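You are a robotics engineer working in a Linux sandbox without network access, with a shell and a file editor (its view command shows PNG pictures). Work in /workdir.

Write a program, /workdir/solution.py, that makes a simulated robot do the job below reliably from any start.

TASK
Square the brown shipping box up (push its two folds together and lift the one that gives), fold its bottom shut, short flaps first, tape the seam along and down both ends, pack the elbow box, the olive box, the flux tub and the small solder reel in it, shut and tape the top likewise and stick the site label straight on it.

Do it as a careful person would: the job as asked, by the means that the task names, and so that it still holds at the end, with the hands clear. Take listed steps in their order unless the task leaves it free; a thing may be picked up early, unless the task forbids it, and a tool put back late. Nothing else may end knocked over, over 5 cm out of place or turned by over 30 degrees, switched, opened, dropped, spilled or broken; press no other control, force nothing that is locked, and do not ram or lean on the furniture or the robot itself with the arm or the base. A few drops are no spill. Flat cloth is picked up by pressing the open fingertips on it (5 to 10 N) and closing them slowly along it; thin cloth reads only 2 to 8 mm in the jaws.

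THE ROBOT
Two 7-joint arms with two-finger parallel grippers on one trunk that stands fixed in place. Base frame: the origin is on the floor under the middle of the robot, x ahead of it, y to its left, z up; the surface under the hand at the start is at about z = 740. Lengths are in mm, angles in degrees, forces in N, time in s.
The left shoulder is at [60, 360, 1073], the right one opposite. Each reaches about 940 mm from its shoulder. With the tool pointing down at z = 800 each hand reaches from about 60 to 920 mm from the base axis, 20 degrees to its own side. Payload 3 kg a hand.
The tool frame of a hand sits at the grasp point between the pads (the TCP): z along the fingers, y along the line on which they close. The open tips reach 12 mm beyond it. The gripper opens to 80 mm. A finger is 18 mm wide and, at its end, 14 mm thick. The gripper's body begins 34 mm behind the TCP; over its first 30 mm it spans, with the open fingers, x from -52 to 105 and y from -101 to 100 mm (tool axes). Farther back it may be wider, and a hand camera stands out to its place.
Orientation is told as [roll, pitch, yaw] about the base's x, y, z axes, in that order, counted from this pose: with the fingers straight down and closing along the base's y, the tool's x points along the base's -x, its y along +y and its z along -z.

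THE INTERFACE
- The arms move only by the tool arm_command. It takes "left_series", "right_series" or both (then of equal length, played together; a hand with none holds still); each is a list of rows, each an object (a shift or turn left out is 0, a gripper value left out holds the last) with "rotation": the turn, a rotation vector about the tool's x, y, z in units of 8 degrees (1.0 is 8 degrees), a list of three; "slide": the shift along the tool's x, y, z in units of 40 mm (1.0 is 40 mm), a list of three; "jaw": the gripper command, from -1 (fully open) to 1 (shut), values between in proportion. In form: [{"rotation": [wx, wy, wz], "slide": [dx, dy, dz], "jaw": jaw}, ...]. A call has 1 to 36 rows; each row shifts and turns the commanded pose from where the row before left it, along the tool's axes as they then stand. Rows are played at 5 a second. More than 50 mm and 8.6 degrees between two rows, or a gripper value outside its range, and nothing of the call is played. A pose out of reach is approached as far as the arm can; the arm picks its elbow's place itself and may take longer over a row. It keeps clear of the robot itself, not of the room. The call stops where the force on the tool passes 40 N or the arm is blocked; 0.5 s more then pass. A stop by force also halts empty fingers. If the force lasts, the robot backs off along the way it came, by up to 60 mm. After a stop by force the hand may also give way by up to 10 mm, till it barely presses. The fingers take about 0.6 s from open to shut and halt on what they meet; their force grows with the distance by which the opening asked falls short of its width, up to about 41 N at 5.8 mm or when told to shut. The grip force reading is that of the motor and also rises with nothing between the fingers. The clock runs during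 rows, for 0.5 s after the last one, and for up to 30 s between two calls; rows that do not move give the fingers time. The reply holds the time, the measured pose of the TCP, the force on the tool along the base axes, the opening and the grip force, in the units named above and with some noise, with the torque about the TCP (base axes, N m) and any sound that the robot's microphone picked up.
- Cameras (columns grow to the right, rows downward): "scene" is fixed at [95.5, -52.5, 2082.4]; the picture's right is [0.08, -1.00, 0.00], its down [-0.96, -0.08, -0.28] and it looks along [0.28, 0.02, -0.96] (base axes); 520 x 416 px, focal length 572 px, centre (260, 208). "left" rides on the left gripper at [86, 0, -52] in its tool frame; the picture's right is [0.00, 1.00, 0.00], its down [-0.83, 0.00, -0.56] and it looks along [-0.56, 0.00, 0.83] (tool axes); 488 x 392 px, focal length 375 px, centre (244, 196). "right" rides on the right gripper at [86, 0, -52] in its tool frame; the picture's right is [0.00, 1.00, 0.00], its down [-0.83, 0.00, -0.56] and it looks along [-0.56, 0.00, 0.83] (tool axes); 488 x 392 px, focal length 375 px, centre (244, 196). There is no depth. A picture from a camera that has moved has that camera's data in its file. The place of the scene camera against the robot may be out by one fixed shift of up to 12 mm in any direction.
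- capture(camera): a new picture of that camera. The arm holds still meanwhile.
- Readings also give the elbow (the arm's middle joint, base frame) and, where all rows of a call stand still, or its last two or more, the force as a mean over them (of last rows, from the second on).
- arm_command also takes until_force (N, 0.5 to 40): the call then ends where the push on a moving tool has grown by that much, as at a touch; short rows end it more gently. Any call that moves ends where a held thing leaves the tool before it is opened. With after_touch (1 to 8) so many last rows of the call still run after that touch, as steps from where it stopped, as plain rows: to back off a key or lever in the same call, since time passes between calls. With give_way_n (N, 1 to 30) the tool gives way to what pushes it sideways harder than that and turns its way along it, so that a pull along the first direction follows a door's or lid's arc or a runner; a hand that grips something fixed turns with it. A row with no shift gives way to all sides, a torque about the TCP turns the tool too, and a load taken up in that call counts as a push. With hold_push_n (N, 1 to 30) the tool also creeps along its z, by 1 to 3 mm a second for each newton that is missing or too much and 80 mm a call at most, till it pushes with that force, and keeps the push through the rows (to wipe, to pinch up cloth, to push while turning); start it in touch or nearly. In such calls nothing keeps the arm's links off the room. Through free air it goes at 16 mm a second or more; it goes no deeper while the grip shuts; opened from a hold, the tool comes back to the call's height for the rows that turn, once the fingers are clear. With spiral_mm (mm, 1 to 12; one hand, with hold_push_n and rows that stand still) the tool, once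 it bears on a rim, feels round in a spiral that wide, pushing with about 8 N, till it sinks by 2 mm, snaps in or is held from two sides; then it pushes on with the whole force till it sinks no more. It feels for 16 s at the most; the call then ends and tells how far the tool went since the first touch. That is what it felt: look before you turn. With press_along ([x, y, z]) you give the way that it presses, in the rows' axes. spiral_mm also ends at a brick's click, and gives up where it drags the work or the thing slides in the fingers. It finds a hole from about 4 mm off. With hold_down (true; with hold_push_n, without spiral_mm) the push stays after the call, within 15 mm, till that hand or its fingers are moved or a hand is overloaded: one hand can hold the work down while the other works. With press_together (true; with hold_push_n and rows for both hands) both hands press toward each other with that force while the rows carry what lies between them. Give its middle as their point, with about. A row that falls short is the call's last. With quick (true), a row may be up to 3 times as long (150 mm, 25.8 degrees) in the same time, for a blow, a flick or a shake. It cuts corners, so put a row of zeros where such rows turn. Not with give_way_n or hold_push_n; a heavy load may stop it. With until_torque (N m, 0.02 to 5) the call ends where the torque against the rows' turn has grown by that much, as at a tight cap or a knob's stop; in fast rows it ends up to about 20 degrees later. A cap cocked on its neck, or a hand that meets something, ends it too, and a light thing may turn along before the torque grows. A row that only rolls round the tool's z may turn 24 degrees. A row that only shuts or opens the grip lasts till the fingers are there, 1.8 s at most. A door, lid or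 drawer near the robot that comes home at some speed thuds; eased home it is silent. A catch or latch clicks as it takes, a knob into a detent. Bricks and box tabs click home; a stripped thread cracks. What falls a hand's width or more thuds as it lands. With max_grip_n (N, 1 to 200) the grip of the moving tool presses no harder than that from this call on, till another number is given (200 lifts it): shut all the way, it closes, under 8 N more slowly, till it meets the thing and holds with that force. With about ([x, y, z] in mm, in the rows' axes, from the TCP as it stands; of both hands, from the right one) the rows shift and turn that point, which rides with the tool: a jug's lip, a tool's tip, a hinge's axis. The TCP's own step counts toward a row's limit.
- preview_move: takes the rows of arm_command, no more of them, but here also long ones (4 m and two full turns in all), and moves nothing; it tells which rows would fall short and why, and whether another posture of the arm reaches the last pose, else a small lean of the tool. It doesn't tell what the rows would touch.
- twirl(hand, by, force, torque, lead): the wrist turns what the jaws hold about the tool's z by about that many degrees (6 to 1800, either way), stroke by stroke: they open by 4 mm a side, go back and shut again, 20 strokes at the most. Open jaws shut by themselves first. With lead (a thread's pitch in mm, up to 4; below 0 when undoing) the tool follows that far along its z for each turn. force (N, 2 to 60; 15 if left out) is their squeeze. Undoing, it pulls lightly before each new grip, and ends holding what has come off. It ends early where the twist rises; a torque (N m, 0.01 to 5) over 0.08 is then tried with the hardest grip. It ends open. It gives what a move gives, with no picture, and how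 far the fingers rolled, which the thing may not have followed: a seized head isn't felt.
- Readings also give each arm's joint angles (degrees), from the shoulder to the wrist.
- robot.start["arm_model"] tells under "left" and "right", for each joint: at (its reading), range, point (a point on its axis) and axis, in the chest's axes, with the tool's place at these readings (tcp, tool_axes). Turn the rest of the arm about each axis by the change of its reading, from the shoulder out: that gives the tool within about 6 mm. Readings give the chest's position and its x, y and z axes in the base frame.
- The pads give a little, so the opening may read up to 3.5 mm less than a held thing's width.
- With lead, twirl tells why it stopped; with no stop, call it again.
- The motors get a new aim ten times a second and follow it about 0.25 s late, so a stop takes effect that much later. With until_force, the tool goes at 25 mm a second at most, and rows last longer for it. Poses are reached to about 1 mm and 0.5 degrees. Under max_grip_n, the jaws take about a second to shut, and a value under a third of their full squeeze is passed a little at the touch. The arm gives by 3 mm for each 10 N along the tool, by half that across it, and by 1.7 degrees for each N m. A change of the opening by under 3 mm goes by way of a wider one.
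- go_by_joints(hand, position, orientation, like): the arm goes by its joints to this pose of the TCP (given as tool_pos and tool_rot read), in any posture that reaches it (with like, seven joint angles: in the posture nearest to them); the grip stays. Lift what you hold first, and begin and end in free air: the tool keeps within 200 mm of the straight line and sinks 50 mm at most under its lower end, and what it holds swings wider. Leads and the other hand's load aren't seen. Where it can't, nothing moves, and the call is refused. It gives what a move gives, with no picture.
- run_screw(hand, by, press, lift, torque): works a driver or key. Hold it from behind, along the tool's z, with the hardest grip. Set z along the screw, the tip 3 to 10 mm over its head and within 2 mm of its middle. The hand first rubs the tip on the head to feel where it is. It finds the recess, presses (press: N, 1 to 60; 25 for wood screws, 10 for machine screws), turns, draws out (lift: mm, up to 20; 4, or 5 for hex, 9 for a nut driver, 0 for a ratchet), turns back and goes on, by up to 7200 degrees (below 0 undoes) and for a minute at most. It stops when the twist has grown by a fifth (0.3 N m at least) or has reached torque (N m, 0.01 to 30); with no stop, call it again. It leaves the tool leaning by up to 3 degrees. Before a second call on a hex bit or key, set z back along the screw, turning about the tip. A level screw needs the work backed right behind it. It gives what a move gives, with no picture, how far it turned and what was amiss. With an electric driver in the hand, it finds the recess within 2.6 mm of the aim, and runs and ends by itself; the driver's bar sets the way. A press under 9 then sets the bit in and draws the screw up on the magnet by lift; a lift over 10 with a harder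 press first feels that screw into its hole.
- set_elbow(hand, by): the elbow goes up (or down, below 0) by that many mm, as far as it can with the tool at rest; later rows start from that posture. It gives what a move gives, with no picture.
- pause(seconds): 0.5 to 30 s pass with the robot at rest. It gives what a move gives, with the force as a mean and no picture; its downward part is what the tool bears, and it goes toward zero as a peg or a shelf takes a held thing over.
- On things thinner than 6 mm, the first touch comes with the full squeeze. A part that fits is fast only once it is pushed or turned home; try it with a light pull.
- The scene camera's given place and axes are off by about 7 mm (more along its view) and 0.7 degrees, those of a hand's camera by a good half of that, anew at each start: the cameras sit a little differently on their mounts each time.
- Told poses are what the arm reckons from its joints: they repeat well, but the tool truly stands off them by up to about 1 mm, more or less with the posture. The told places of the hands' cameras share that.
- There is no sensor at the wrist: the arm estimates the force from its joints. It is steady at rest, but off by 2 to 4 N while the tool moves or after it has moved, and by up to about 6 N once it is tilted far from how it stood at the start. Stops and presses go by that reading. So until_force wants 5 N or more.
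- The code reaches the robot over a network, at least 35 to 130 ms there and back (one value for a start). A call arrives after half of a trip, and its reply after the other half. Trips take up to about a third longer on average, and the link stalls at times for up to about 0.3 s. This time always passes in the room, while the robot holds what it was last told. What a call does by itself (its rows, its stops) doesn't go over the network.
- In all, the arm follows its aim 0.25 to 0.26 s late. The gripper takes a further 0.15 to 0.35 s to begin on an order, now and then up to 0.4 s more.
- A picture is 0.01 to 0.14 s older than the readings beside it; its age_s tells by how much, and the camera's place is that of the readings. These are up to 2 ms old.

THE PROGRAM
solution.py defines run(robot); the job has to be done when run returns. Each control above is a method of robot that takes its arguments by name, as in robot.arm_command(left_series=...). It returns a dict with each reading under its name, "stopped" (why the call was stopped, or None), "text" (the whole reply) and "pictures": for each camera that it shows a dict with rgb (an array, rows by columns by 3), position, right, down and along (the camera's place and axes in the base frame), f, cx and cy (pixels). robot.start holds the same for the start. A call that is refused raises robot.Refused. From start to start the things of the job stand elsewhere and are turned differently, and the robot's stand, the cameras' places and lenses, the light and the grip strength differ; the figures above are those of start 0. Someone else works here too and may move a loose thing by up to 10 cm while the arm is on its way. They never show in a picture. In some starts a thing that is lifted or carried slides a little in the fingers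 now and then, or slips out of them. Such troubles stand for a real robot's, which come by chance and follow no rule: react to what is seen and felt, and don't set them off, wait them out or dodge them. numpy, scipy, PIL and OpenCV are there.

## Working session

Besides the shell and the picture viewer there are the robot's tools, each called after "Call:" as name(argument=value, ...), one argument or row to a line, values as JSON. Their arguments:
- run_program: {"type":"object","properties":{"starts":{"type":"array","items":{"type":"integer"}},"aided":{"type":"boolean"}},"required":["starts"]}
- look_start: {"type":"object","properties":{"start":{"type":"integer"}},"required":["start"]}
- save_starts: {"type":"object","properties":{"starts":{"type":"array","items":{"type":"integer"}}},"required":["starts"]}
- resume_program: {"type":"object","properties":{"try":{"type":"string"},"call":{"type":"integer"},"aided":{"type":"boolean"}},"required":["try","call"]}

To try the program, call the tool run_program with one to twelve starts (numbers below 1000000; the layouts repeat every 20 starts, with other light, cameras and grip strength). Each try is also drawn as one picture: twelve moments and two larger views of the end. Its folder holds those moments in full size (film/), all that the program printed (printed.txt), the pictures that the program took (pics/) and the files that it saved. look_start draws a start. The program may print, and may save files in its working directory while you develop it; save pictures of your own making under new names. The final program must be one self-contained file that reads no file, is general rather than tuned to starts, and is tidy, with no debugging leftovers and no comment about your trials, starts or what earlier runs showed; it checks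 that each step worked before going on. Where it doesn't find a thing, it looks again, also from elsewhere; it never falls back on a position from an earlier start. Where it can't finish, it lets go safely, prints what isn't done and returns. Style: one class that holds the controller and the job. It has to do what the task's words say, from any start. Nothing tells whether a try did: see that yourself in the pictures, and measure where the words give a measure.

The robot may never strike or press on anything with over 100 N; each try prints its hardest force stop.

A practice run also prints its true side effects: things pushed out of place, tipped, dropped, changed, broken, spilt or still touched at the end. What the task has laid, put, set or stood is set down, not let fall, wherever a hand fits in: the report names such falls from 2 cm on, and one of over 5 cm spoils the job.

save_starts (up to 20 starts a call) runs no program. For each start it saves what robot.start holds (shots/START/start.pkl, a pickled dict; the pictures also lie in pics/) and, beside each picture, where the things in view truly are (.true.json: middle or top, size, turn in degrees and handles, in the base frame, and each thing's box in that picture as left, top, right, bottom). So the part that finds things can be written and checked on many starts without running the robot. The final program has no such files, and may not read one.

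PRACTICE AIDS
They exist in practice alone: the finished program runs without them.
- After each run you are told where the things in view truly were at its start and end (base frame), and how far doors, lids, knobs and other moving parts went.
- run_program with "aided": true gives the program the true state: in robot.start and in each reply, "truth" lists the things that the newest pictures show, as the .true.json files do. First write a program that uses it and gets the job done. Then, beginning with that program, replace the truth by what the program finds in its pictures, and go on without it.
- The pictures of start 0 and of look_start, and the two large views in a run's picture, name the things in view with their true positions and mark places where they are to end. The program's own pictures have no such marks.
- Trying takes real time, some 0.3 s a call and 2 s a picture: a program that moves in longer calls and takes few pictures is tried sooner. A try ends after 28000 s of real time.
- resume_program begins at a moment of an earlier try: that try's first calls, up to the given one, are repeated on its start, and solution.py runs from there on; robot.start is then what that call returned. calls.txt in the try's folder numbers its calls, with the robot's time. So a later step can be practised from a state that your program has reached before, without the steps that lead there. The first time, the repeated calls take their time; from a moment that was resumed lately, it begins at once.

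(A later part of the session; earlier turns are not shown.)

Call:
run_program(
  starts=[223,224,225,226,227,228,229,230,231,232,233,234],
)

```text
start 223: the program ran to its end; ended at 959 s after 381 calls; force stops 0; side effects: none; picture: runs/151_start223/film.png
truly, at the start (base frame, mm): elbow box middle [404.0, 86.0, 764.0], turned 96.0 degrees; brown shipping box inside top [401.0, -185.0, 828.0], turned -74.0 degrees; olive box middle [484.0, 192.0, 760.0], turned 96.0 degrees; flux tub middle [394.0, 186.0, 764.0], turned 96.0 degrees; small solder reel middle [494.0, 91.0, 759.0], turned 96.0 degrees; site label middle [663.0, 139.0, 815.0], turned -66.0 degrees; label feeder middle [686.0, 149.0, 777.0], turned -66.0 degrees; brown shipping box back top flap middle [580.0, -311.0, 752.0], turned to 0.0 degrees (shut 90.0, open 0.0); brown shipping box front top flap middle [535.0, -148.0, 742.0], turned to 0.0 degrees (shut 90.0, open 0.0); brown shipping box left top flap middle [521.0, -115.0, 749.0], turned to 0.0 degrees (shut 90.0, open 0.0); brown shipping box back wall middle [490.0, -337.0, 752.0], turned to 178.0 degrees (shut 90.0, open 0.0); order tray middle [444.0, 136.0, 746.0], turned 96.0 degrees; brown shipping box left wall middle [435.0, -139.0, 749.0], turned to 2.0 degrees (shut 90.0, open 0.0); brown shipping box back bottom flap middle [399.0, -362.0, 752.0], turned to 0.0 degrees (shut 90.0, open 0.0); shipping box leaflet middle [870.0, -298.0, 873.0], turned -103.0 degrees; brown shipping box front bottom flap middle [354.0, -198.0, 742.0], turned to 0.0 degrees (shut 90.0, open 0.0)
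truly, at the end (base frame, mm): brown shipping box middle [575.0, -161.0, 792.0], turned -90.0 degrees; site label middle [446.0, -162.0, 845.0], turned 180.0 degrees; red tape gun middle [540.0, -577.0, 769.0], turned -19.0 degrees; brown shipping box right top flap middle [489.0, -238.0, 839.0], turned to 90.0 degrees (shut 90.0, open 0.0); brown shipping box right wall middle [489.0, -282.0, 792.0], turned to 91.0 degrees (shut 90.0, open 0.0); order tray middle [444.0, 136.0, 746.0], turned 96.0 degrees
truly, parts that move: brown shipping box back top flap turns from 90 (shut) to 0 (open) degrees: 0 at the start, -42.1 to 90.3 on the way, 90.2 at the end; brown shipping box front top flap turns from 90 (shut) to 0 (open) degrees: 0 at the start, -43.2 to 90.3 on the way, 90.1 at the end; brown shipping box left top flap turns from 90 (shut) to 0 (open) degrees: 0 at the start, 0 to 149.1 on the way, 90.4 at the end; brown shipping box back wall turns from 90 (shut) to 0 (open) degrees: 178 at the start, 49.5 to 178 on the way, 89 at the end; brown shipping box left wall turns from 90 (shut) to 0 (open) degrees: 2 at the start, 2 to 130.5 on the way, 91 at the end; brown shipping box back bottom flap turns from 90 (shut) to 0 (open) degrees: 0 at the start, 0 to 90.3 on the way, 90 at the end; brown shipping box front bottom flap turns from 90 (shut) to 0 (open) degrees: 0 at the start, 0 to 90.3 on the way, 90 at the end; brown shipping box right wall turns from 90 (shut) to 0 (open) degrees: 2 at the start, 2 to 130.5 on the way, 91 at the end
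The box is packed, taped and labelled.

start 224: the program ran to its end; ended at 1264 s after 583 calls; force stops 0; side effects: none; picture: runs/151_start224/film.png
truly, at the start (base frame, mm): brown shipping box middle [688.0, -158.0, 742.0], turned -66.0 degrees; elbow box middle [593.0, 217.0, 764.0], turned -87.0 degrees; brown shipping box inside top [647.0, -177.0, 828.0], turned -66.0 degrees; olive box middle [508.0, 116.0, 760.0], turned -87.0 degrees; flux tub middle [598.0, 117.0, 764.0], turned -87.0 degrees; small solder reel middle [503.0, 217.0, 759.0], turned -87.0 degrees; site label middle [760.0, 102.0, 815.0], turned -109.0 degrees; order tray middle [550.0, 170.0, 746.0], turned -87.0 degrees; brown shipping box left bottom flap middle [591.0, -163.0, 749.0], turned to 0.0 degrees (shut 90.0, open 0.0); brown shipping box front bottom flap middle [602.0, -197.0, 742.0], turned to 0.0 degrees (shut 90.0, open 0.0); brown shipping box back bottom flap middle [672.0, -352.0, 752.0], turned to 0.0 degrees (shut 90.0, open 0.0); brown shipping box left wall middle [673.0, -126.0, 749.0], turned to 2.0 degrees (shut 90.0, open 0.0); label feeder middle [785.0, 93.0, 777.0], turned -109.0 degrees; brown shipping box back wall middle [757.0, -313.0, 752.0], turned to 178.0 degrees (shut 90.0, open 0.0); brown shipping box left top flap middle [755.0, -89.0, 749.0], turned to 0.0 degrees (shut 90.0, open 0.0); brown shipping box front top flap middle [773.0, -120.0, 742.0], turned to 0.0 degrees (shut 90.0, open 0.0)
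truly, at the end (base frame, mm): brown shipping box middle [433.0, -159.0, 876.0], turned -93.0 degrees; elbow box middle [593.0, 217.0, 764.0], turned -87.0 degrees; brown shipping box inside top [520.0, -163.0, 921.0], turned -93.0 degrees; olive box middle [508.0, 116.0, 760.0], turned -87.0 degrees; flux tub middle [598.0, 117.0, 764.0], turned -87.0 degrees; small solder reel middle [503.0, 217.0, 759.0], turned -87.0 degrees; site label middle [760.0, 102.0, 815.0], turned -109.0 degrees; brown shipping box right bottom flap middle [516.0, -241.0, 922.0], turned to 92.2 degrees (shut 90.0, open 0.0); brown shipping box right wall middle [514.0, -284.0, 876.0], turned to 90.4 degrees (shut 90.0, open 0.0); brown shipping box front bottom flap middle [477.0, -161.0, 927.0], turned to 90.4 degrees (shut 90.0, open 0.0); brown shipping box back bottom flap middle [564.0, -164.0, 927.0], turned to 90.3 degrees (shut 90.0, open 0.0); brown shipping box right top flap middle [514.0, -284.0, 787.0], turned to -0.0 degrees (shut 90.0, open 0.0); order tray middle [550.0, 170.0, 746.0], turned -87.0 degrees; red tape gun middle [618.0, -611.0, 769.0], turned -2.0 degrees; brown shipping box left wall middle [526.0, -41.0, 876.0], turned to 90.4 degrees (shut 90.0, open 0.0)
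truly, parts that move: brown shipping box left bottom flap turns from 90 (shut) to 0 (open) degrees: 0 at the start, 0 to 148.2 on the way, 91.7 at the end; brown shipping box front bottom flap turns from 90 (shut) to 0 (open) degrees: 0 at the start, 0 to 90.4 on the way, 90.4 at the end; brown shipping box back bottom flap turns from 90 (shut) to 0 (open) degrees: 0 at the start, 0 to 90.4 on the way, 90.3 at the end; brown shipping box left wall turns from 90 (shut) to 0 (open) degrees: 2 at the start, 2 to 130.7 on the way, 90.4 at the end; brown shipping box back wall turns from 90 (shut) to 0 (open) degrees: 178 at the start, 49.3 to 178 on the way, 89.6 at the end; brown shipping box left top flap turns from 90 (shut) to 0 (open) degrees: 0 at the start, 0 to 0 on the way, 0 at the end; brown shipping box front top flap turns from 90 (shut) to 0 (open) degrees: 0 at the start, 0 to 4 on the way, 0.3 at the end; brown shipping box right bottom flap turns from 90 (shut) to 0 (open) degrees: -0 at the start, -0 to 151.4 on the way, 92.2 at the end
Trouble: a pose was out of reach
Trouble: the right hand found no way: it found no way there; nothing moved
Trouble: what was held slipped out of the fingers
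Trouble: a pose was out of reach
Trouble: the right hand found no way: it found no way there; nothing moved
Trouble: a pose was out of reach
Trouble: a pose was out of reach
Trouble: what was held slipped out of the fingers
Trouble: a pose was out of reach
Trouble: a pose was out of reach
Not done: tape its bottom, turn it on its side, turn it upright, spread its flaps, pack the elbow box, pack the olive box, pack the flux tub, pack the small solder reel, fold its top shut, tape its top, lay the label on, press the label down, return the tape gun

start 225: the program ran to its end; ended at 1097 s after 450 calls; force stops 1, the hardest at 40 N; side effects: none; picture: runs/151_start225/film.png
truly, at the start (base frame, mm): elbow box middle [335.0, 120.0, 764.0], turned 68.0 degrees; brown shipping box inside top [389.0, -219.0, 828.0], turned -83.0 degrees; olive box middle [455.0, 177.0, 760.0], turned 68.0 degrees; flux tub middle [373.0, 213.0, 764.0], turned 68.0 degrees; small solder reel middle [417.0, 82.0, 759.0], turned 68.0 degrees; site label middle [597.0, 27.0, 815.0], turned -69.0 degrees; label feeder middle [621.0, 36.0, 777.0], turned -69.0 degrees; brown shipping box back top flap middle [546.0, -372.0, 752.0], turned to 0.0 degrees (shut 90.0, open 0.0); brown shipping box front top flap middle [526.0, -203.0, 742.0], turned to 0.0 degrees (shut 90.0, open 0.0); order tray middle [394.0, 145.0, 746.0], turned 68.0 degrees; brown shipping box left top flap middle [518.0, -168.0, 749.0], turned to 0.0 degrees (shut 90.0, open 0.0); brown shipping box back wall middle [453.0, -383.0, 752.0], turned to 178.0 degrees (shut 90.0, open 0.0); brown shipping box left wall middle [429.0, -179.0, 749.0], turned to 2.0 degrees (shut 90.0, open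 0.0); shipping box leaflet middle [865.0, -195.0, 873.0], turned -86.0 degrees; brown shipping box back bottom flap middle [360.0, -394.0, 752.0], turned to 0.0 degrees (shut 90.0, open 0.0); brown shipping box front bottom flap middle [340.0, -225.0, 742.0], turned to 0.0 degrees (shut 90.0, open 0.0)
truly, at the end (base frame, mm): brown shipping box middle [583.0, -209.0, 792.0], turned -90.0 degrees; site label middle [446.0, -198.0, 845.0], turned 179.0 degrees; brown shipping box right top flap middle [497.0, -286.0, 839.0], turned to 89.9 degrees (shut 90.0, open 0.0); brown shipping box right wall middle [496.0, -329.0, 792.0], turned to 91.1 degrees (shut 90.0, open 0.0); red tape gun middle [461.0, -632.0, 769.0], turned 7.0 degrees; brown shipping box back top flap middle [452.0, -205.0, 843.0], turned to 90.2 degrees (shut 90.0, open 0.0); brown shipping box front top flap middle [539.0, -209.0, 843.0], turned to 90.1 degrees (shut 90.0, open 0.0); order tray middle [394.0, 145.0, 746.0], turned 68.0 degrees
truly, parts that move: brown shipping box back top flap turns from 90 (shut) to 0 (open) degrees: 0 at the start, -42.6 to 90.3 on the way, 90.2 at the end; brown shipping box front top flap turns from 90 (shut) to 0 (open) degrees: 0 at the start, -43.8 to 90.3 on the way, 90.1 at the end; brown shipping box left top flap turns from 90 (shut) to 0 (open) degrees: 0 at the start, 0 to 149.7 on the way, 90.6 at the end; brown shipping box back wall turns from 90 (shut) to 0 (open) degrees: 178 at the start, 48.8 to 178 on the way, 88.9 at the end; brown shipping box left wall turns from 90 (shut) to 0 (open) degrees: 2 at the start, 2 to 131.2 on the way, 91.1 at the end; brown shipping box back bottom flap turns from 90 (shut) to 0 (open) degrees: 0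 at the start, 0 to 90.3 on the way, 90 at the end; brown shipping box front bottom flap turns from 90 (shut) to 0 (open) degrees: 0 at the start, 0 to 90.3 on the way, 90 at the end; brown shipping box right bottom flap turns from 90 (shut) to 0 (open) degrees: -0 at the start, -0 to 150.5 on the way, 89.7 at the end
Trouble: stopped in row 5 (left hand): the force on the tool passed its limit at 40 N (the readings are from after the stop); the commanded pose is now the measured one
The box is packed, taped and labelled.

start 226: the program ran to its end; ended at 994 s after 395 calls; force stops 0; side effects: none; picture: runs/151_start226/film.png
truly, at the start (base frame, mm): elbow box middle [452.0, 174.0, 764.0], turned -82.0 degrees; brown shipping box inside top [455.0, -149.0, 828.0], turned -87.0 degrees; olive box middle [375.0, 67.0, 760.0], turned -82.0 degrees; flux tub middle [465.0, 75.0, 764.0], turned -82.0 degrees; small solder reel middle [362.0, 168.0, 759.0], turned -82.0 degrees; site label middle [598.0, 82.0, 815.0], turned -104.0 degrees; brown shipping box back top flap middle [603.0, -310.0, 752.0], turned to 0.0 degrees (shut 90.0, open 0.0); brown shipping box back wall middle [509.0, -316.0, 752.0], turned to 178.0 degrees (shut 90.0, open 0.0); shipping box leaflet middle [849.0, -226.0, 873.0], turned -100.0 degrees; label feeder middle [623.0, 76.0, 777.0], turned -104.0 degrees; order tray middle [413.0, 124.0, 746.0], turned -82.0 degrees; red tape gun middle [495.0, -529.0, 769.0], turned 11.0 degrees; brown shipping box back bottom flap middle [415.0, -321.0, 752.0], turned to 0.0 degrees (shut 90.0, open 0.0); brown shipping box front top flap middle [593.0, -140.0, 742.0], turned to 0.0 degrees (shut 90.0, open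 0.0); brown shipping box left top flap middle [587.0, -106.0, 749.0], turned to 0.0 degrees (shut 90.0, open 0.0); brown shipping box left wall middle [497.0, -111.0, 749.0], turned to 2.0 degrees (shut 90.0, open 0.0)
truly, at the end (base frame, mm): brown shipping box middle [574.0, -160.0, 792.0], turned -90.0 degrees; site label middle [446.0, -158.0, 845.0], turned 179.0 degrees; red tape gun middle [493.0, -530.0, 769.0], turned 12.0 degrees; brown shipping box right top flap middle [489.0, -237.0, 839.0], turned to 90.0 degrees (shut 90.0, open 0.0); brown shipping box right wall middle [488.0, -280.0, 792.0], turned to 91.1 degrees (shut 90.0, open 0.0); order tray middle [413.0, 124.0, 746.0], turned -83.0 degrees
truly, parts that move: brown shipping box back top flap turns from 90 (shut) to 0 (open) degrees: 0 at the start, -41.8 to 90.3 on the way, 90.2 at the end; brown shipping box back wall turns from 90 (shut) to 0 (open) degrees: 178 at the start, 49.3 to 178 on the way, 88.9 at the end; brown shipping box back bottom flap turns from 90 (shut) to 0 (open) degrees: 0 at the start, 0 to 90.3 on the way, 90 at the end; brown shipping box front top flap turns from 90 (shut) to 0 (open) degrees: 0 at the start, -43.5 to 90.3 on the way, 90.1 at the end; brown shipping box left top flap turns from 90 (shut) to 0 (open) degrees: 0 at the start, 0 to 147.5 on the way, 90 at the end; brown shipping box left wall turns from 90 (shut) to 0 (open) degrees: 2 at the start, 2 to 130.7 on the way, 91.1 at the end; brown shipping box right bottom flap turns from 90 (shut) to 0 (open) degrees: -0 at the start, -0 to 148.7 on the way, 89.7 at the end; brown shipping box right wall turns from 90 (shut) to 0 (open) degrees: 2 at the start, 2 to 130.7 on the way, 91.1 at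 the end
The box is packed, taped and labelled.

start 227: the program ran to its end; ended at 964 s after 387 calls; force stops 0; side effects: none; picture: runs/151_start227/film.png
truly, at the start (base frame, mm): elbow box middle [401.0, 276.0, 764.0], turned -23.0 degrees; brown shipping box inside top [419.0, -178.0, 828.0], turned -64.0 degrees; olive box middle [456.0, 155.0, 760.0], turned -23.0 degrees; flux tub middle [493.0, 237.0, 764.0], turned -23.0 degrees; small solder reel middle [362.0, 194.0, 759.0], turned -23.0 degrees; site label middle [638.0, 89.0, 815.0], turned -62.0 degrees; label feeder middle [661.0, 101.0, 777.0], turned -62.0 degrees; order tray middle [425.0, 217.0, 746.0], turned -23.0 degrees; brown shipping box back top flap middle [618.0, -270.0, 752.0], turned to 0.0 degrees (shut 90.0, open 0.0); brown shipping box back wall middle [534.0, -311.0, 752.0], turned to 178.0 degrees (shut 90.0, open 0.0); shipping box leaflet middle [831.0, -236.0, 873.0], turned -83.0 degrees; brown shipping box front top flap middle [544.0, -117.0, 742.0], turned to 0.0 degrees (shut 90.0, open 0.0); brown shipping box left top flap middle [525.0, -87.0, 749.0], turned to 0.0 degrees (shut 90.0, open 0.0); brown shipping box back bottom flap middle [449.0, -352.0, 752.0], turned to 0.0 degrees (shut 90.0, open 0.0); brown shipping box left wall middle [444.0, -127.0, 749.0], turned to 2.0 degrees (shut 90.0, open 0.0); brown shipping box right bottom flap middle [468.0, -382.0, 745.0], turned to -0.0 degrees (shut 90.0, open 0.0)
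truly, at the end (base frame, mm): brown shipping box middle [579.0, -175.0, 792.0], turned -89.0 degrees; site label middle [448.0, -160.0, 845.0], turned 179.0 degrees; red tape gun middle [496.0, -564.0, 769.0], turned 13.0 degrees; brown shipping box right top flap middle [494.0, -253.0, 839.0], turned to 89.9 degrees (shut 90.0, open 0.0); brown shipping box right wall middle [494.0, -296.0, 792.0], turned to 91.5 degrees (shut 90.0, open 0.0); order tray middle [425.0, 217.0, 746.0], turned -23.0 degrees; brown shipping box back top flap middle [448.0, -173.0, 843.0], turned to 90.2 degrees (shut 90.0, open 0.0)
truly, parts that move: brown shipping box back top flap turns from 90 (shut) to 0 (open) degrees: 0 at the start, -42 to 90.3 on the way, 90.2 at the end; brown shipping box back wall turns from 90 (shut) to 0 (open) degrees: 178 at the start, 49.3 to 178 on the way, 88.5 at the end; brown shipping box front top flap turns from 90 (shut) to 0 (open) degrees: 0 at the start, -43.2 to 90.3 on the way, 90.1 at the end; brown shipping box left top flap turns from 90 (shut) to 0 (open) degrees: 0 at the start, 0 to 148.1 on the way, 89.9 at the end; brown shipping box back bottom flap turns from 90 (shut) to 0 (open) degrees: 0 at the start, 0 to 90.3 on the way, 90 at the end; brown shipping box left wall turns from 90 (shut) to 0 (open) degrees: 2 at the start, 2 to 130.7 on the way, 91.5 at the end; brown shipping box right bottom flap turns from 90 (shut) to 0 (open) degrees: -0 at the start, -0 to 148.7 on the way, 89.7 at the end; brown shipping box right wall turns from 90 (shut) to 0 (open) degrees: 2 at the start, 2 to 130.7 on the way, 91.5 at the end
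The box is packed, taped and labelled.

start 228: the program ran to its end; ended at 1332 s after 559 calls; force stops 0; side effects: none; picture: runs/151_start228/film.png
truly, at the start (base frame, mm): elbow box middle [491.0, 230.0, 764.0], turned -85.0 degrees; brown shipping box inside top [433.0, -124.0, 828.0], turned -80.0 degrees; olive box middle [411.0, 125.0, 760.0], turned -85.0 degrees; flux tub middle [501.0, 131.0, 764.0], turned -85.0 degrees; small solder reel middle [401.0, 227.0, 759.0], turned -85.0 degrees; site label middle [628.0, 160.0, 815.0], turned -104.0 degrees; shipping box leaflet middle [853.0, -142.0, 873.0], turned -90.0 degrees; order tray middle [451.0, 181.0, 746.0], turned -85.0 degrees; brown shipping box back top flap middle [599.0, -267.0, 752.0], turned to 0.0 degrees (shut 90.0, open 0.0); brown shipping box front top flap middle [570.0, -100.0, 742.0], turned to 0.0 degrees (shut 90.0, open 0.0); brown shipping box left top flap middle [560.0, -66.0, 749.0], turned to 0.0 degrees (shut 90.0, open 0.0); label feeder middle [653.0, 154.0, 777.0], turned -104.0 degrees; brown shipping box back wall middle [507.0, -283.0, 752.0], turned to 178.0 degrees (shut 90.0, open 0.0); brown shipping box left wall middle [471.0, -82.0, 749.0], turned to 2.0 degrees (shut 90.0, open 0.0); brown shipping box back bottom flap middle [415.0, -300.0, 752.0], turned to 0.0 degrees (shut 90.0, open 0.0); brown shipping box front bottom flap middle [385.0, -133.0, 742.0], turned to 0.0 degrees (shut 90.0, open 0.0)
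truly, at the end (base frame, mm): brown shipping box middle [575.0, -160.0, 792.0], turned -90.0 degrees; site label middle [446.0, -158.0, 845.0], turned 179.0 degrees; red tape gun middle [476.0, -483.0, 769.0], turned -25.0 degrees; brown shipping box right top flap middle [489.0, -237.0, 839.0], turned to 89.9 degrees (shut 90.0, open 0.0); brown shipping box right wall middle [489.0, -281.0, 792.0], turned to 90.8 degrees (shut 90.0, open 0.0); order tray middle [451.0, 181.0, 746.0], turned -85.0 degrees
truly, parts that move: brown shipping box back top flap turns from 90 (shut) to 0 (open) degrees: 0 at the start, -42.1 to 90.3 on the way, 90.2 at the end; brown shipping box front top flap turns from 90 (shut) to 0 (open) degrees: 0 at the start, -42.6 to 90.3 on the way, 89.9 at the end; brown shipping box left top flap turns from 90 (shut) to 0 (open) degrees: 0 at the start, 0 to 147.3 on the way, 89.9 at the end; brown shipping box back wall turns from 90 (shut) to 0 (open) degrees: 178 at the start, 49.5 to 178 on the way, 89.2 at the end; brown shipping box left wall turns from 90 (shut) to 0 (open) degrees: 2 at the start, 2 to 130.5 on the way, 90.8 at the end; brown shipping box back bottom flap turns from 90 (shut) to 0 (open) degrees: 0 at the start, 0 to 90.3 on the way, 90 at the end; brown shipping box front bottom flap turns from 90 (shut) to 0 (open) degrees: 0 at the start, 0 to 90.3 on the way, 90 at the end; brown shipping box right bottom flap turns from 90 (shut) to 0 (open) degrees: -0 at the start, -0 to 147.6 on the way, 89.7 at the end
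Trouble: the tape does not stick
Trouble: what was held slipped out of the fingers
Trouble: the tape does not run the whole way
The box is packed, taped and labelled.

start 229: the program ran to its end; ended at 956 s after 381 calls; force stops 0; side effects: none; picture: runs/151_start229/film.png
truly, at the start (base frame, mm): brown shipping box middle [445.0, -85.0, 742.0], turned -90.0 degrees; elbow box middle [450.0, 225.0, 764.0], turned -90.0 degrees; brown shipping box inside top [400.0, -85.0, 828.0], turned -90.0 degrees; olive box middle [360.0, 128.0, 760.0], turned -90.0 degrees; flux tub middle [450.0, 125.0, 764.0], turned -90.0 degrees; small solder reel middle [360.0, 230.0, 759.0], turned -90.0 degrees; site label middle [589.0, 140.0, 815.0], turned -90.0 degrees; brown shipping box back top flap middle [539.0, -255.0, 752.0], turned to 0.0 degrees (shut 90.0, open 0.0); brown shipping box back wall middle [445.0, -255.0, 752.0], turned to 178.0 degrees (shut 90.0, open 0.0); brown shipping box front top flap middle [539.0, -85.0, 742.0], turned to 0.0 degrees (shut 90.0, open 0.0); brown shipping box back bottom flap middle [351.0, -255.0, 752.0], turned to 0.0 degrees (shut 90.0, open 0.0); brown shipping box left top flap middle [535.0, -50.0, 749.0], turned to 0.0 degrees (shut 90.0, open 0.0); brown shipping box left wall middle [445.0, -50.0, 749.0], turned to 2.0 degrees (shut 90.0, open 0.0); brown shipping box front bottom flap middle [351.0, -85.0, 742.0], turned to 0.0 degrees (shut 90.0, open 0.0); brown shipping box left bottom flap middle [355.0, -50.0, 749.0], turned to 0.0 degrees (shut 90.0, open 0.0); label feeder middle [615.0, 140.0, 777.0], turned -90.0 degrees
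truly, at the end (base frame, mm): brown shipping box middle [576.0, -159.0, 792.0], turned -90.0 degrees; site label middle [445.0, -161.0, 845.0], turned 180.0 degrees; red tape gun middle [469.0, -514.0, 769.0], turned 1.0 degrees; brown shipping box right top flap middle [489.0, -236.0, 839.0], turned to 90.0 degrees (shut 90.0, open 0.0); brown shipping box right wall middle [488.0, -279.0, 792.0], turned to 90.7 degrees (shut 90.0, open 0.0); order tray middle [405.0, 180.0, 746.0], turned -90.0 degrees; label feeder middle [615.0, 140.0, 777.0], turned -90.0 degrees
truly, parts that move: brown shipping box back top flap turns from 90 (shut) to 0 (open) degrees: 0 at the start, -41.8 to 90.4 on the way, 90.3 at the end; brown shipping box back wall turns from 90 (shut) to 0 (open) degrees: 178 at the start, 48.9 to 178 on the way, 89.3 at the end; brown shipping box front top flap turns from 90 (shut) to 0 (open) degrees: 0 at the start, -43 to 90.3 on the way, 90.1 at the end; brown shipping box back bottom flap turns from 90 (shut) to 0 (open) degrees: 0 at the start, 0 to 90.3 on the way, 90 at the end; brown shipping box left top flap turns from 90 (shut) to 0 (open) degrees: 0 at the start, 0 to 151.5 on the way, 91.9 at the end; brown shipping box left wall turns from 90 (shut) to 0 (open) degrees: 2 at the start, 2 to 131.1 on the way, 90.7 at the end; brown shipping box front bottom flap turns from 90 (shut) to 0 (open) degrees: 0 at the start, 0 to 90.3 on the way, 90 at the end; brown shipping box left bottom flap turns from 90 (shut) to 0 (open) degrees: 0 at the start, 0 to 148.7 on the way, 89.7 at the end
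The box is packed, taped and labelled.

start 230: the program ran to its end; ended at 967 s after 386 calls; force stops 0; side effects: none; picture: runs/151_start230/film.png
truly, at the start (base frame, mm): elbow box middle [432.0, 214.0, 764.0], turned 78.0 degrees; brown shipping box inside top [414.0, -96.0, 828.0], turned -72.0 degrees; olive box middle [539.0, 291.0, 760.0], turned 78.0 degrees; flux tub middle [452.0, 312.0, 764.0], turned 78.0 degrees; small solder reel middle [519.0, 191.0, 759.0], turned 78.0 degrees; site label middle [669.0, 223.0, 815.0], turned -74.0 degrees; brown shipping box back top flap middle [598.0, -215.0, 752.0], turned to 0.0 degrees (shut 90.0, open 0.0); brown shipping box back wall middle [509.0, -244.0, 752.0], turned to 178.0 degrees (shut 90.0, open 0.0); shipping box leaflet middle [893.0, -82.0, 873.0], turned -90.0 degrees; brown shipping box front top flap middle [546.0, -53.0, 742.0], turned to 0.0 degrees (shut 90.0, open 0.0); brown shipping box left top flap middle [531.0, -21.0, 749.0], turned to 0.0 degrees (shut 90.0, open 0.0); order tray middle [485.0, 249.0, 746.0], turned 78.0 degrees; brown shipping box back bottom flap middle [419.0, -273.0, 752.0], turned to 0.0 degrees (shut 90.0, open 0.0); brown shipping box left wall middle [445.0, -49.0, 749.0], turned to 2.0 degrees (shut 90.0, open 0.0); label feeder middle [694.0, 230.0, 777.0], turned -74.0 degrees; red tape gun middle [563.0, -465.0, 769.0], turned -19.0 degrees
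truly, at the end (base frame, mm): brown shipping box middle [576.0, -157.0, 792.0], turned -91.0 degrees; site label middle [448.0, -155.0, 845.0], turned 178.0 degrees; red tape gun middle [560.0, -464.0, 769.0], turned -19.0 degrees; order tray middle [485.0, 249.0, 746.0], turned 78.0 degrees; brown shipping box right top flap middle [490.0, -233.0, 839.0], turned to 90.0 degrees (shut 90.0, open 0.0); brown shipping box right wall middle [488.0, -276.0, 792.0], turned to 91.5 degrees (shut 90.0, open 0.0)
truly, parts that move: brown shipping box back top flap turns from 90 (shut) to 0 (open) degrees: 0 at the start, -41.8 to 90.3 on the way, 90.2 at the end; brown shipping box back wall turns from 90 (shut) to 0 (open) degrees: 178 at the start, 49 to 178 on the way, 88.5 at the end; brown shipping box front top flap turns from 90 (shut) to 0 (open) degrees: 0 at the start, -43.3 to 90.3 on the way, 90.1 at the end; brown shipping box left top flap turns from 90 (shut) to 0 (open) degrees: 0 at the start, 0 to 145.7 on the way, 90 at the end; brown shipping box back bottom flap turns from 90 (shut) to 0 (open) degrees: 0 at the start, 0 to 90.3 on the way, 90 at the end; brown shipping box left wall turns from 90 (shut) to 0 (open) degrees: 2 at the start, 2 to 131 on the way, 91.5 at the end; brown shipping box right bottom flap turns from 90 (shut) to 0 (open) degrees: -0 at the start, -0 to 149.6 on the way, 89.7 at the end; brown shipping box right wall turns from 90 (shut) to 0 (open) degrees: 2 at the start, 2 to 131 on the way, 91.5 at the end
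The box is packed, taped and labelled.

start 231: the program ran to its end; ended at 1011 s after 409 calls; force stops 0; side effects: none; picture: runs/151_start231/film.png
truly, at the start (base frame, mm): elbow box middle [444.0, 267.0, 764.0], turned -168.0 degrees; olive box middle [330.0, 334.0, 760.0], turned -168.0 degrees; flux tub middle [346.0, 246.0, 764.0], turned -168.0 degrees; small solder reel middle [429.0, 356.0, 759.0], turned -168.0 degrees; site label middle [614.0, 183.0, 815.0], turned -96.0 degrees; brown shipping box left wall middle [466.0, -51.0, 749.0], turned to 2.0 degrees (shut 90.0, open 0.0); brown shipping box left top flap middle [556.0, -44.0, 749.0], turned to 0.0 degrees (shut 90.0, open 0.0); brown shipping box front top flap middle [563.0, -79.0, 742.0], turned to 0.0 degrees (shut 90.0, open 0.0); brown shipping box left bottom flap middle [377.0, -58.0, 749.0], turned to 0.0 degrees (shut 90.0, open 0.0); brown shipping box front bottom flap middle [375.0, -93.0, 742.0], turned to 0.0 degrees (shut 90.0, open 0.0); order tray middle [390.0, 301.0, 746.0], turned -168.0 degrees; brown shipping box back wall middle [482.0, -255.0, 752.0], turned to 178.0 degrees (shut 90.0, open 0.0); brown shipping box back top flap middle [576.0, -248.0, 752.0], turned to 0.0 degrees (shut 90.0, open 0.0); brown shipping box back bottom flap middle [389.0, -263.0, 752.0], turned to 0.0 degrees (shut 90.0, open 0.0); label feeder middle [639.0, 180.0, 777.0], turned -96.0 degrees; shipping box leaflet middle [800.0, -133.0, 873.0], turned -96.0 degrees
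truly, at the end (base frame, mm): brown shipping box middle [577.0, -159.0, 792.0], turned -90.0 degrees; site label middle [447.0, -159.0, 846.0], turned 179.0 degrees; red tape gun middle [516.0, -441.0, 769.0], turned 2.0 degrees; brown shipping box right top flap middle [490.0, -237.0, 839.0], turned to 90.0 degrees (shut 90.0, open 0.0); order tray middle [390.0, 301.0, 746.0], turned -168.0 degrees; brown shipping box right wall middle [490.0, -280.0, 792.0], turned to 90.8 degrees (shut 90.0, open 0.0); label feeder middle [639.0, 180.0, 777.0], turned -96.0 degrees
truly, parts that move: brown shipping box left wall turns from 90 (shut) to 0 (open) degrees: 2 at the start, 2 to 130.6 on the way, 90.8 at the end; brown shipping box left top flap turns from 90 (shut) to 0 (open) degrees: 0 at the start, 0 to 149.1 on the way, 90.4 at the end; brown shipping box front top flap turns from 90 (shut) to 0 (open) degrees: 0 at the start, -43.5 to 90.3 on the way, 90.1 at the end; brown shipping box left bottom flap turns from 90 (shut) to 0 (open) degrees: 0 at the start, 0 to 151 on the way, 89.7 at the end; brown shipping box front bottom flap turns from 90 (shut) to 0 (open) degrees: 0 at the start, 0 to 90.4 on the way, 90 at the end; brown shipping box back wall turns from 90 (shut) to 0 (open) degrees: 178 at the start, 49.4 to 178 on the way, 89.2 at the end; brown shipping box back top flap turns from 90 (shut) to 0 (open) degrees: 0 at the start, -42.7 to 90.3 on the way, 90.2 at the end; brown shipping box back bottom flap turns from 90 (shut) to 0 (open) degrees: 0 at the start, 0 to 90.3 on the way, 90 at the end
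Trouble: what was held slipped out of the fingers
The box is packed, taped and labelled.

start 232: the program ran to its end; ended at 1302 s after 533 calls; force stops 0; side effects: none; picture: runs/151_start232/film.png
truly, at the start (base frame, mm): elbow box middle [516.0, 337.0, 764.0], turned -102.0 degrees; brown shipping box inside top [423.0, -89.0, 828.0], turned -102.0 degrees; olive box middle [408.0, 260.0, 760.0], turned -102.0 degrees; flux tub middle [496.0, 239.0, 764.0], turned -102.0 degrees; small solder reel middle [429.0, 360.0, 759.0], turned -102.0 degrees; site label middle [675.0, 148.0, 815.0], turned -63.0 degrees; brown shipping box left top flap middle [562.0, -82.0, 749.0], turned to 0.0 degrees (shut 90.0, open 0.0); brown shipping box front top flap middle [558.0, -117.0, 742.0], turned to 0.0 degrees (shut 90.0, open 0.0); brown shipping box left wall middle [474.0, -64.0, 749.0], turned to 2.0 degrees (shut 90.0, open 0.0); order tray middle [463.0, 302.0, 746.0], turned -102.0 degrees; brown shipping box left bottom flap middle [386.0, -45.0, 749.0], turned to 0.0 degrees (shut 90.0, open 0.0); brown shipping box front bottom flap middle [375.0, -79.0, 742.0], turned to 0.0 degrees (shut 90.0, open 0.0); brown shipping box back top flap middle [523.0, -284.0, 752.0], turned to 0.0 degrees (shut 90.0, open 0.0); brown shipping box back wall middle [431.0, -264.0, 752.0], turned to 178.0 degrees (shut 90.0, open 0.0); label feeder middle [698.0, 159.0, 777.0], turned -63.0 degrees; brown shipping box back bottom flap middle [340.0, -245.0, 752.0], turned to 0.0 degrees (shut 90.0, open 0.0)
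truly, at the end (base frame, mm): brown shipping box middle [576.0, -159.0, 792.0], turned -90.0 degrees; site label middle [450.0, -160.0, 845.0], turned 180.0 degrees; red tape gun middle [493.0, -501.0, 769.0], turned 26.0 degrees; order tray middle [463.0, 302.0, 746.0], turned -102.0 degrees; brown shipping box right top flap middle [490.0, -236.0, 839.0], turned to 90.0 degrees (shut 90.0, open 0.0); brown shipping box right wall middle [489.0, -279.0, 792.0], turned to 90.7 degrees (shut 90.0, open 0.0)
truly, parts that move: brown shipping box left top flap turns from 90 (shut) to 0 (open) degrees: 0 at the start, 0 to 148.2 on the way, 90 at the end; brown shipping box front top flap turns from 90 (shut) to 0 (open) degrees: 0 at the start, -43.3 to 90.3 on the way, 90.1 at the end; brown shipping box left wall turns from 90 (shut) to 0 (open) degrees: 2 at the start, 2 to 130.9 on the way, 90.7 at the end; brown shipping box left bottom flap turns from 90 (shut) to 0 (open) degrees: 0 at the start, 0 to 150.4 on the way, 89.7 at the end; brown shipping box front bottom flap turns from 90 (shut) to 0 (open) degrees: 0 at the start, 0 to 90.4 on the way, 90 at the end; brown shipping box back top flap turns from 90 (shut) to 0 (open) degrees: 0 at the start, -42.4 to 90.3 on the way, 90.2 at the end; brown shipping box back wall turns from 90 (shut) to 0 (open) degrees: 178 at the start, 49.1 to 178 on the way, 89.3 at the end; brown shipping box back bottom flap turns from 90 (shut) to 0 (open) degrees: 0 at the start, 0 to 90.3 on the way, 90 at the end
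Trouble: the tape does not run the whole way
Trouble: what was held slipped out of the fingers
Trouble: the tape does not stick
The box is packed, taped and labelled.

start 233: the program ran to its end; ended at 1101 s after 447 calls; force stops 1, the hardest at 40 N; side effects: none; picture: runs/151_start233/film.png
truly, at the start (base frame, mm): elbow box middle [429.0, 324.0, 764.0], turned -24.0 degrees; brown shipping box inside top [469.0, -77.0, 828.0], turned -114.0 degrees; olive box middle [482.0, 203.0, 760.0], turned -24.0 degrees; flux tub middle [521.0, 284.0, 764.0], turned -24.0 degrees; small solder reel middle [388.0, 244.0, 759.0], turned -24.0 degrees; site label middle [649.0, 174.0, 815.0], turned -96.0 degrees; order tray middle [452.0, 265.0, 746.0], turned -24.0 degrees; brown shipping box front top flap middle [595.0, -134.0, 742.0], turned to 0.0 degrees (shut 90.0, open 0.0); brown shipping box left top flap middle [606.0, -100.0, 749.0], turned to 0.0 degrees (shut 90.0, open 0.0); label feeder middle [674.0, 171.0, 777.0], turned -96.0 degrees; brown shipping box back top flap middle [525.0, -289.0, 752.0], turned to 0.0 degrees (shut 90.0, open 0.0); brown shipping box left wall middle [525.0, -63.0, 749.0], turned to 2.0 degrees (shut 90.0, open 0.0); shipping box leaflet middle [893.0, -199.0, 873.0], turned -74.0 degrees; brown shipping box right top flap middle [507.0, -319.0, 745.0], turned to -0.0 degrees (shut 90.0, open 0.0); brown shipping box back wall middle [440.0, -250.0, 752.0], turned to 178.0 degrees (shut 90.0, open 0.0); brown shipping box right wall middle [425.0, -282.0, 745.0], turned to 2.0 degrees (shut 90.0, open 0.0)
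truly, at the end (base frame, mm): brown shipping box middle [577.0, -159.0, 792.0], turned -90.0 degrees; site label middle [449.0, -159.0, 845.0], turned 180.0 degrees; red tape gun middle [544.0, -516.0, 769.0], turned -17.0 degrees; order tray middle [452.0, 265.0, 746.0], turned -24.0 degrees; brown shipping box right top flap middle [491.0, -235.0, 839.0], turned to 89.9 degrees (shut 90.0, open 0.0); brown shipping box right wall middle [489.0, -279.0, 792.0], turned to 91.2 degrees (shut 90.0, open 0.0)
truly, parts that move: brown shipping box front top flap turns from 90 (shut) to 0 (open) degrees: 0 at the start, -42.1 to 90.3 on the way, 90.1 at the end; brown shipping box left top flap turns from 90 (shut) to 0 (open) degrees: 0 at the start, 0 to 147.7 on the way, 89.9 at the end; brown shipping box back top flap turns from 90 (shut) to 0 (open) degrees: 0 at the start, -42 to 90.3 on the way, 90.2 at the end; brown shipping box left wall turns from 90 (shut) to 0 (open) degrees: 2 at the start, 2 to 130.1 on the way, 91.2 at the end; brown shipping box right top flap turns from 90 (shut) to 0 (open) degrees: -0 at the start, -0 to 146.5 on the way, 89.9 at the end; brown shipping box back wall turns from 90 (shut) to 0 (open) degrees: 178 at the start, 49.9 to 178 on the way, 88.8 at the end; brown shipping box right wall turns from 90 (shut) to 0 (open) degrees: 2 at the start, 2 to 130.1 on the way, 91.2 at the end; brown shipping box right bottom flap turns from 90 (shut) to 0 (open) degrees: -0 at the start, -0 to 148.6 on the way, 89.7 at the end
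Trouble: stopped in row 5 (left hand): the force on the tool passed its limit at 40 N (the readings are from after the stop); the commanded pose is now the measured one
The box is packed, taped and labelled.

start 234: the program ran to its end; ended at 1099 s after 459 calls; force stops 1, the hardest at 40 N; side effects: none; picture: runs/151_start234/film.png
truly, at the start (base frame, mm): elbow box middle [438.0, 370.0, 764.0], turned -73.0 degrees; brown shipping box inside top [375.0, -33.0, 828.0], turned -92.0 degrees; olive box middle [382.0, 251.0, 760.0], turned -73.0 degrees; flux tub middle [468.0, 275.0, 764.0], turned -73.0 degrees; small solder reel middle [351.0, 348.0, 759.0], turned -73.0 degrees; site label middle [599.0, 202.0, 815.0], turned -101.0 degrees; order tray middle [409.0, 314.0, 746.0], turned -73.0 degrees; label feeder middle [625.0, 197.0, 777.0], turned -101.0 degrees; brown shipping box left wall middle [420.0, 0.0, 749.0], turned to 2.0 degrees (shut 90.0, open 0.0); brown shipping box left bottom flap middle [331.0, 3.0, 749.0], turned to 0.0 degrees (shut 90.0, open 0.0); brown shipping box front bottom flap middle [326.0, -32.0, 742.0], turned to 0.0 degrees (shut 90.0, open 0.0); brown shipping box left top flap middle [510.0, -2.0, 749.0], turned to 0.0 degrees (shut 90.0, open 0.0); brown shipping box front top flap middle [513.0, -38.0, 742.0], turned to 0.0 degrees (shut 90.0, open 0.0); brown shipping box back wall middle [414.0, -204.0, 752.0], turned to 178.0 degrees (shut 90.0, open 0.0); brown shipping box back bottom flap middle [320.0, -202.0, 752.0], turned to 0.0 degrees (shut 90.0, open 0.0); brown shipping box back top flap middle [508.0, -207.0, 752.0], turned to 0.0 degrees (shut 90.0, open 0.0)
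truly, at the end (base frame, mm): brown shipping box middle [575.0, -159.0, 792.0], turned -91.0 degrees; site label middle [447.0, -157.0, 845.0], turned 179.0 degrees; red tape gun middle [475.0, -483.0, 769.0], turned -18.0 degrees; brown shipping box right top flap middle [487.0, -236.0, 839.0], turned to 89.9 degrees (shut 90.0, open 0.0); order tray middle [409.0, 314.0, 746.0], turned -73.0 degrees; brown shipping box right wall middle [486.0, -279.0, 792.0], turned to 90.1 degrees (shut 90.0, open 0.0); label feeder middle [625.0, 197.0, 777.0], turned -101.0 degrees
truly, parts that move: brown shipping box left wall turns from 90 (shut) to 0 (open) degrees: 2 at the start, 2 to 130.6 on the way, 90.1 at the end; brown shipping box left bottom flap turns from 90 (shut) to 0 (open) degrees: 0 at the start, 0 to 148.3 on the way, 89.7 at the end; brown shipping box front bottom flap turns from 90 (shut) to 0 (open) degrees: 0 at the start, 0 to 90.4 on the way, 90 at the end; brown shipping box left top flap turns from 90 (shut) to 0 (open) degrees: 0 at the start, 0 to 149.7 on the way, 90.7 at the end; brown shipping box front top flap turns from 90 (shut) to 0 (open) degrees: 0 at the start, -43.5 to 90.3 on the way, 90.1 at the end; brown shipping box back wall turns from 90 (shut) to 0 (open) degrees: 178 at the start, 49.4 to 178 on the way, 89.9 at the end; brown shipping box back bottom flap turns from 90 (shut) to 0 (open) degrees: 0 at the start, 0 to 90.3 on the way, 90 at the end; brown shipping box back top flap turns from 90 (shut) to 0 (open) degrees: 0 at the start, -42.1 to 90.3 on the way, 90.2 at the end
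Trouble: stopped in row 5 (left hand): the force on the tool passed its limit at 40 N (the readings are from after the stop); the commanded pose is now the measured one
The box is packed, taped and labelled.
```

```bash
cd /workdir && md5sum solution.py dev_ctx17b/solution_final.py && wc -l solution.py && ls runs/151 && ls runs/151/* | head -40
```

```text
e6c22600634eb0545a94a352eac07e19  solution.py
e6c22600634eb0545a94a352eac07e19  dev_ctx17b/solution_final.py
1705 solution.pyls: cannot access 'runs/151': No such file or directory
```

```bash
cd /workdir && ls; ls runs | tail -30; cat dev/ends.py
```

```text
__pycache__
b.sh
crop.py
dev
dev_ctx10
dev_ctx12
dev_ctx13a
dev_ctx14a
dev_ctx14b
dev_ctx15a
dev_ctx16a
dev_ctx17a
dev_ctx17b
dev_ctx9
mk.sh
mont.py
pics
runs
shots
solution.py
start0
t.sh
v
146_start111
146_start112
147_start211
147_start212
147_start213
147_start214
147_start215
147_start216
147_start217
147_start218
147_start219
147_start220
147_start221
147_start222
148_start221
149_start218
149_start221
150_start221
151_start223
151_start224
151_start225
151_start226
151_start227
151_start228
151_start229
151_start230
151_start231
151_start232
151_start233
151_start234
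# lists the pictures of tape_holds (camera looking at an end wall) of a run
import json, glob, sys, numpy as np
for run in sys.argv[1:]:
    out = []
    for f in sorted(glob.glob(run + '/pics/*.json'), key=lambda f: int(f.split('/')[-1].split('_')[0])):
        if 'true' in f or 'scene' in f: continue
        c = json.load(open(f)); a = c.get('along') or c['camera']['along']
        if abs(a[1]) > 0.66 and abs(a[0]) < 0.25 and (a[1] < 0) == ('left' in f): out.append(f[:-4] + 'png')
    print(*out)
```

```bash
cd /workdir && ls runs/151_start224 runs/151_start224/film; cat runs/151_start224/printed.txt; for s in 225 233 234 228 232 231; do echo == $s; cat runs/151_start$s/printed.txt; done
```

```text
runs/151_start224:
calls.txt
film
film.png
pics
printed.txt
solution.py

runs/151_start224/film:
00_0s.png
01_43s.png
02_88s.png
03_151s.png
04_225s.png
05_312s.png
06_435s.png
07_599s.png
08_824s.png
09_966s.png
10_1129s.png
11_1264s.png
Trouble: a pose was out of reach
Trouble: the right hand found no way: it found no way there; nothing moved
Trouble: what was held slipped out of the fingers
Trouble: a pose was out of reach
Trouble: the right hand found no way: it found no way there; nothing moved
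Trouble: a pose was out of reach
Trouble: a pose was out of reach
Trouble: what was held slipped out of the fingers
Trouble: a pose was out of reach
Trouble: a pose was out of reach
Not done: tape its bottom, turn it on its side, turn it upright, spread its flaps, pack the elbow box, pack the olive box, pack the flux tub, pack the small solder reel, fold its top shut, tape its top, lay the label on, press the label down, return the tape gun
== 225
Trouble: stopped in row 5 (left hand): the force on the tool passed its limit at 40 N (the readings are from after the stop); the commanded pose is now the measured one
The box is packed, taped and labelled.
== 233
Trouble: stopped in row 5 (left hand): the force on the tool passed its limit at 40 N (the readings are from after the stop); the commanded pose is now the measured one
The box is packed, taped and labelled.
== 234
Trouble: stopped in row 5 (left hand): the force on the tool passed its limit at 40 N (the readings are from after the stop); the commanded pose is now the measured one
The box is packed, taped and labelled.
== 228
Trouble: the tape does not stick
Trouble: what was held slipped out of the fingers
Trouble: the tape does not run the whole way
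The box is packed, taped and labelled.
== 232
Trouble: the tape does not run the whole way
Trouble: what was held slipped out of the fingers
Trouble: the tape does not stick
The box is packed, taped and labelled.
== 231
Trouble: what was held slipped out of the fingers
The box is packed, taped and labelled.
```

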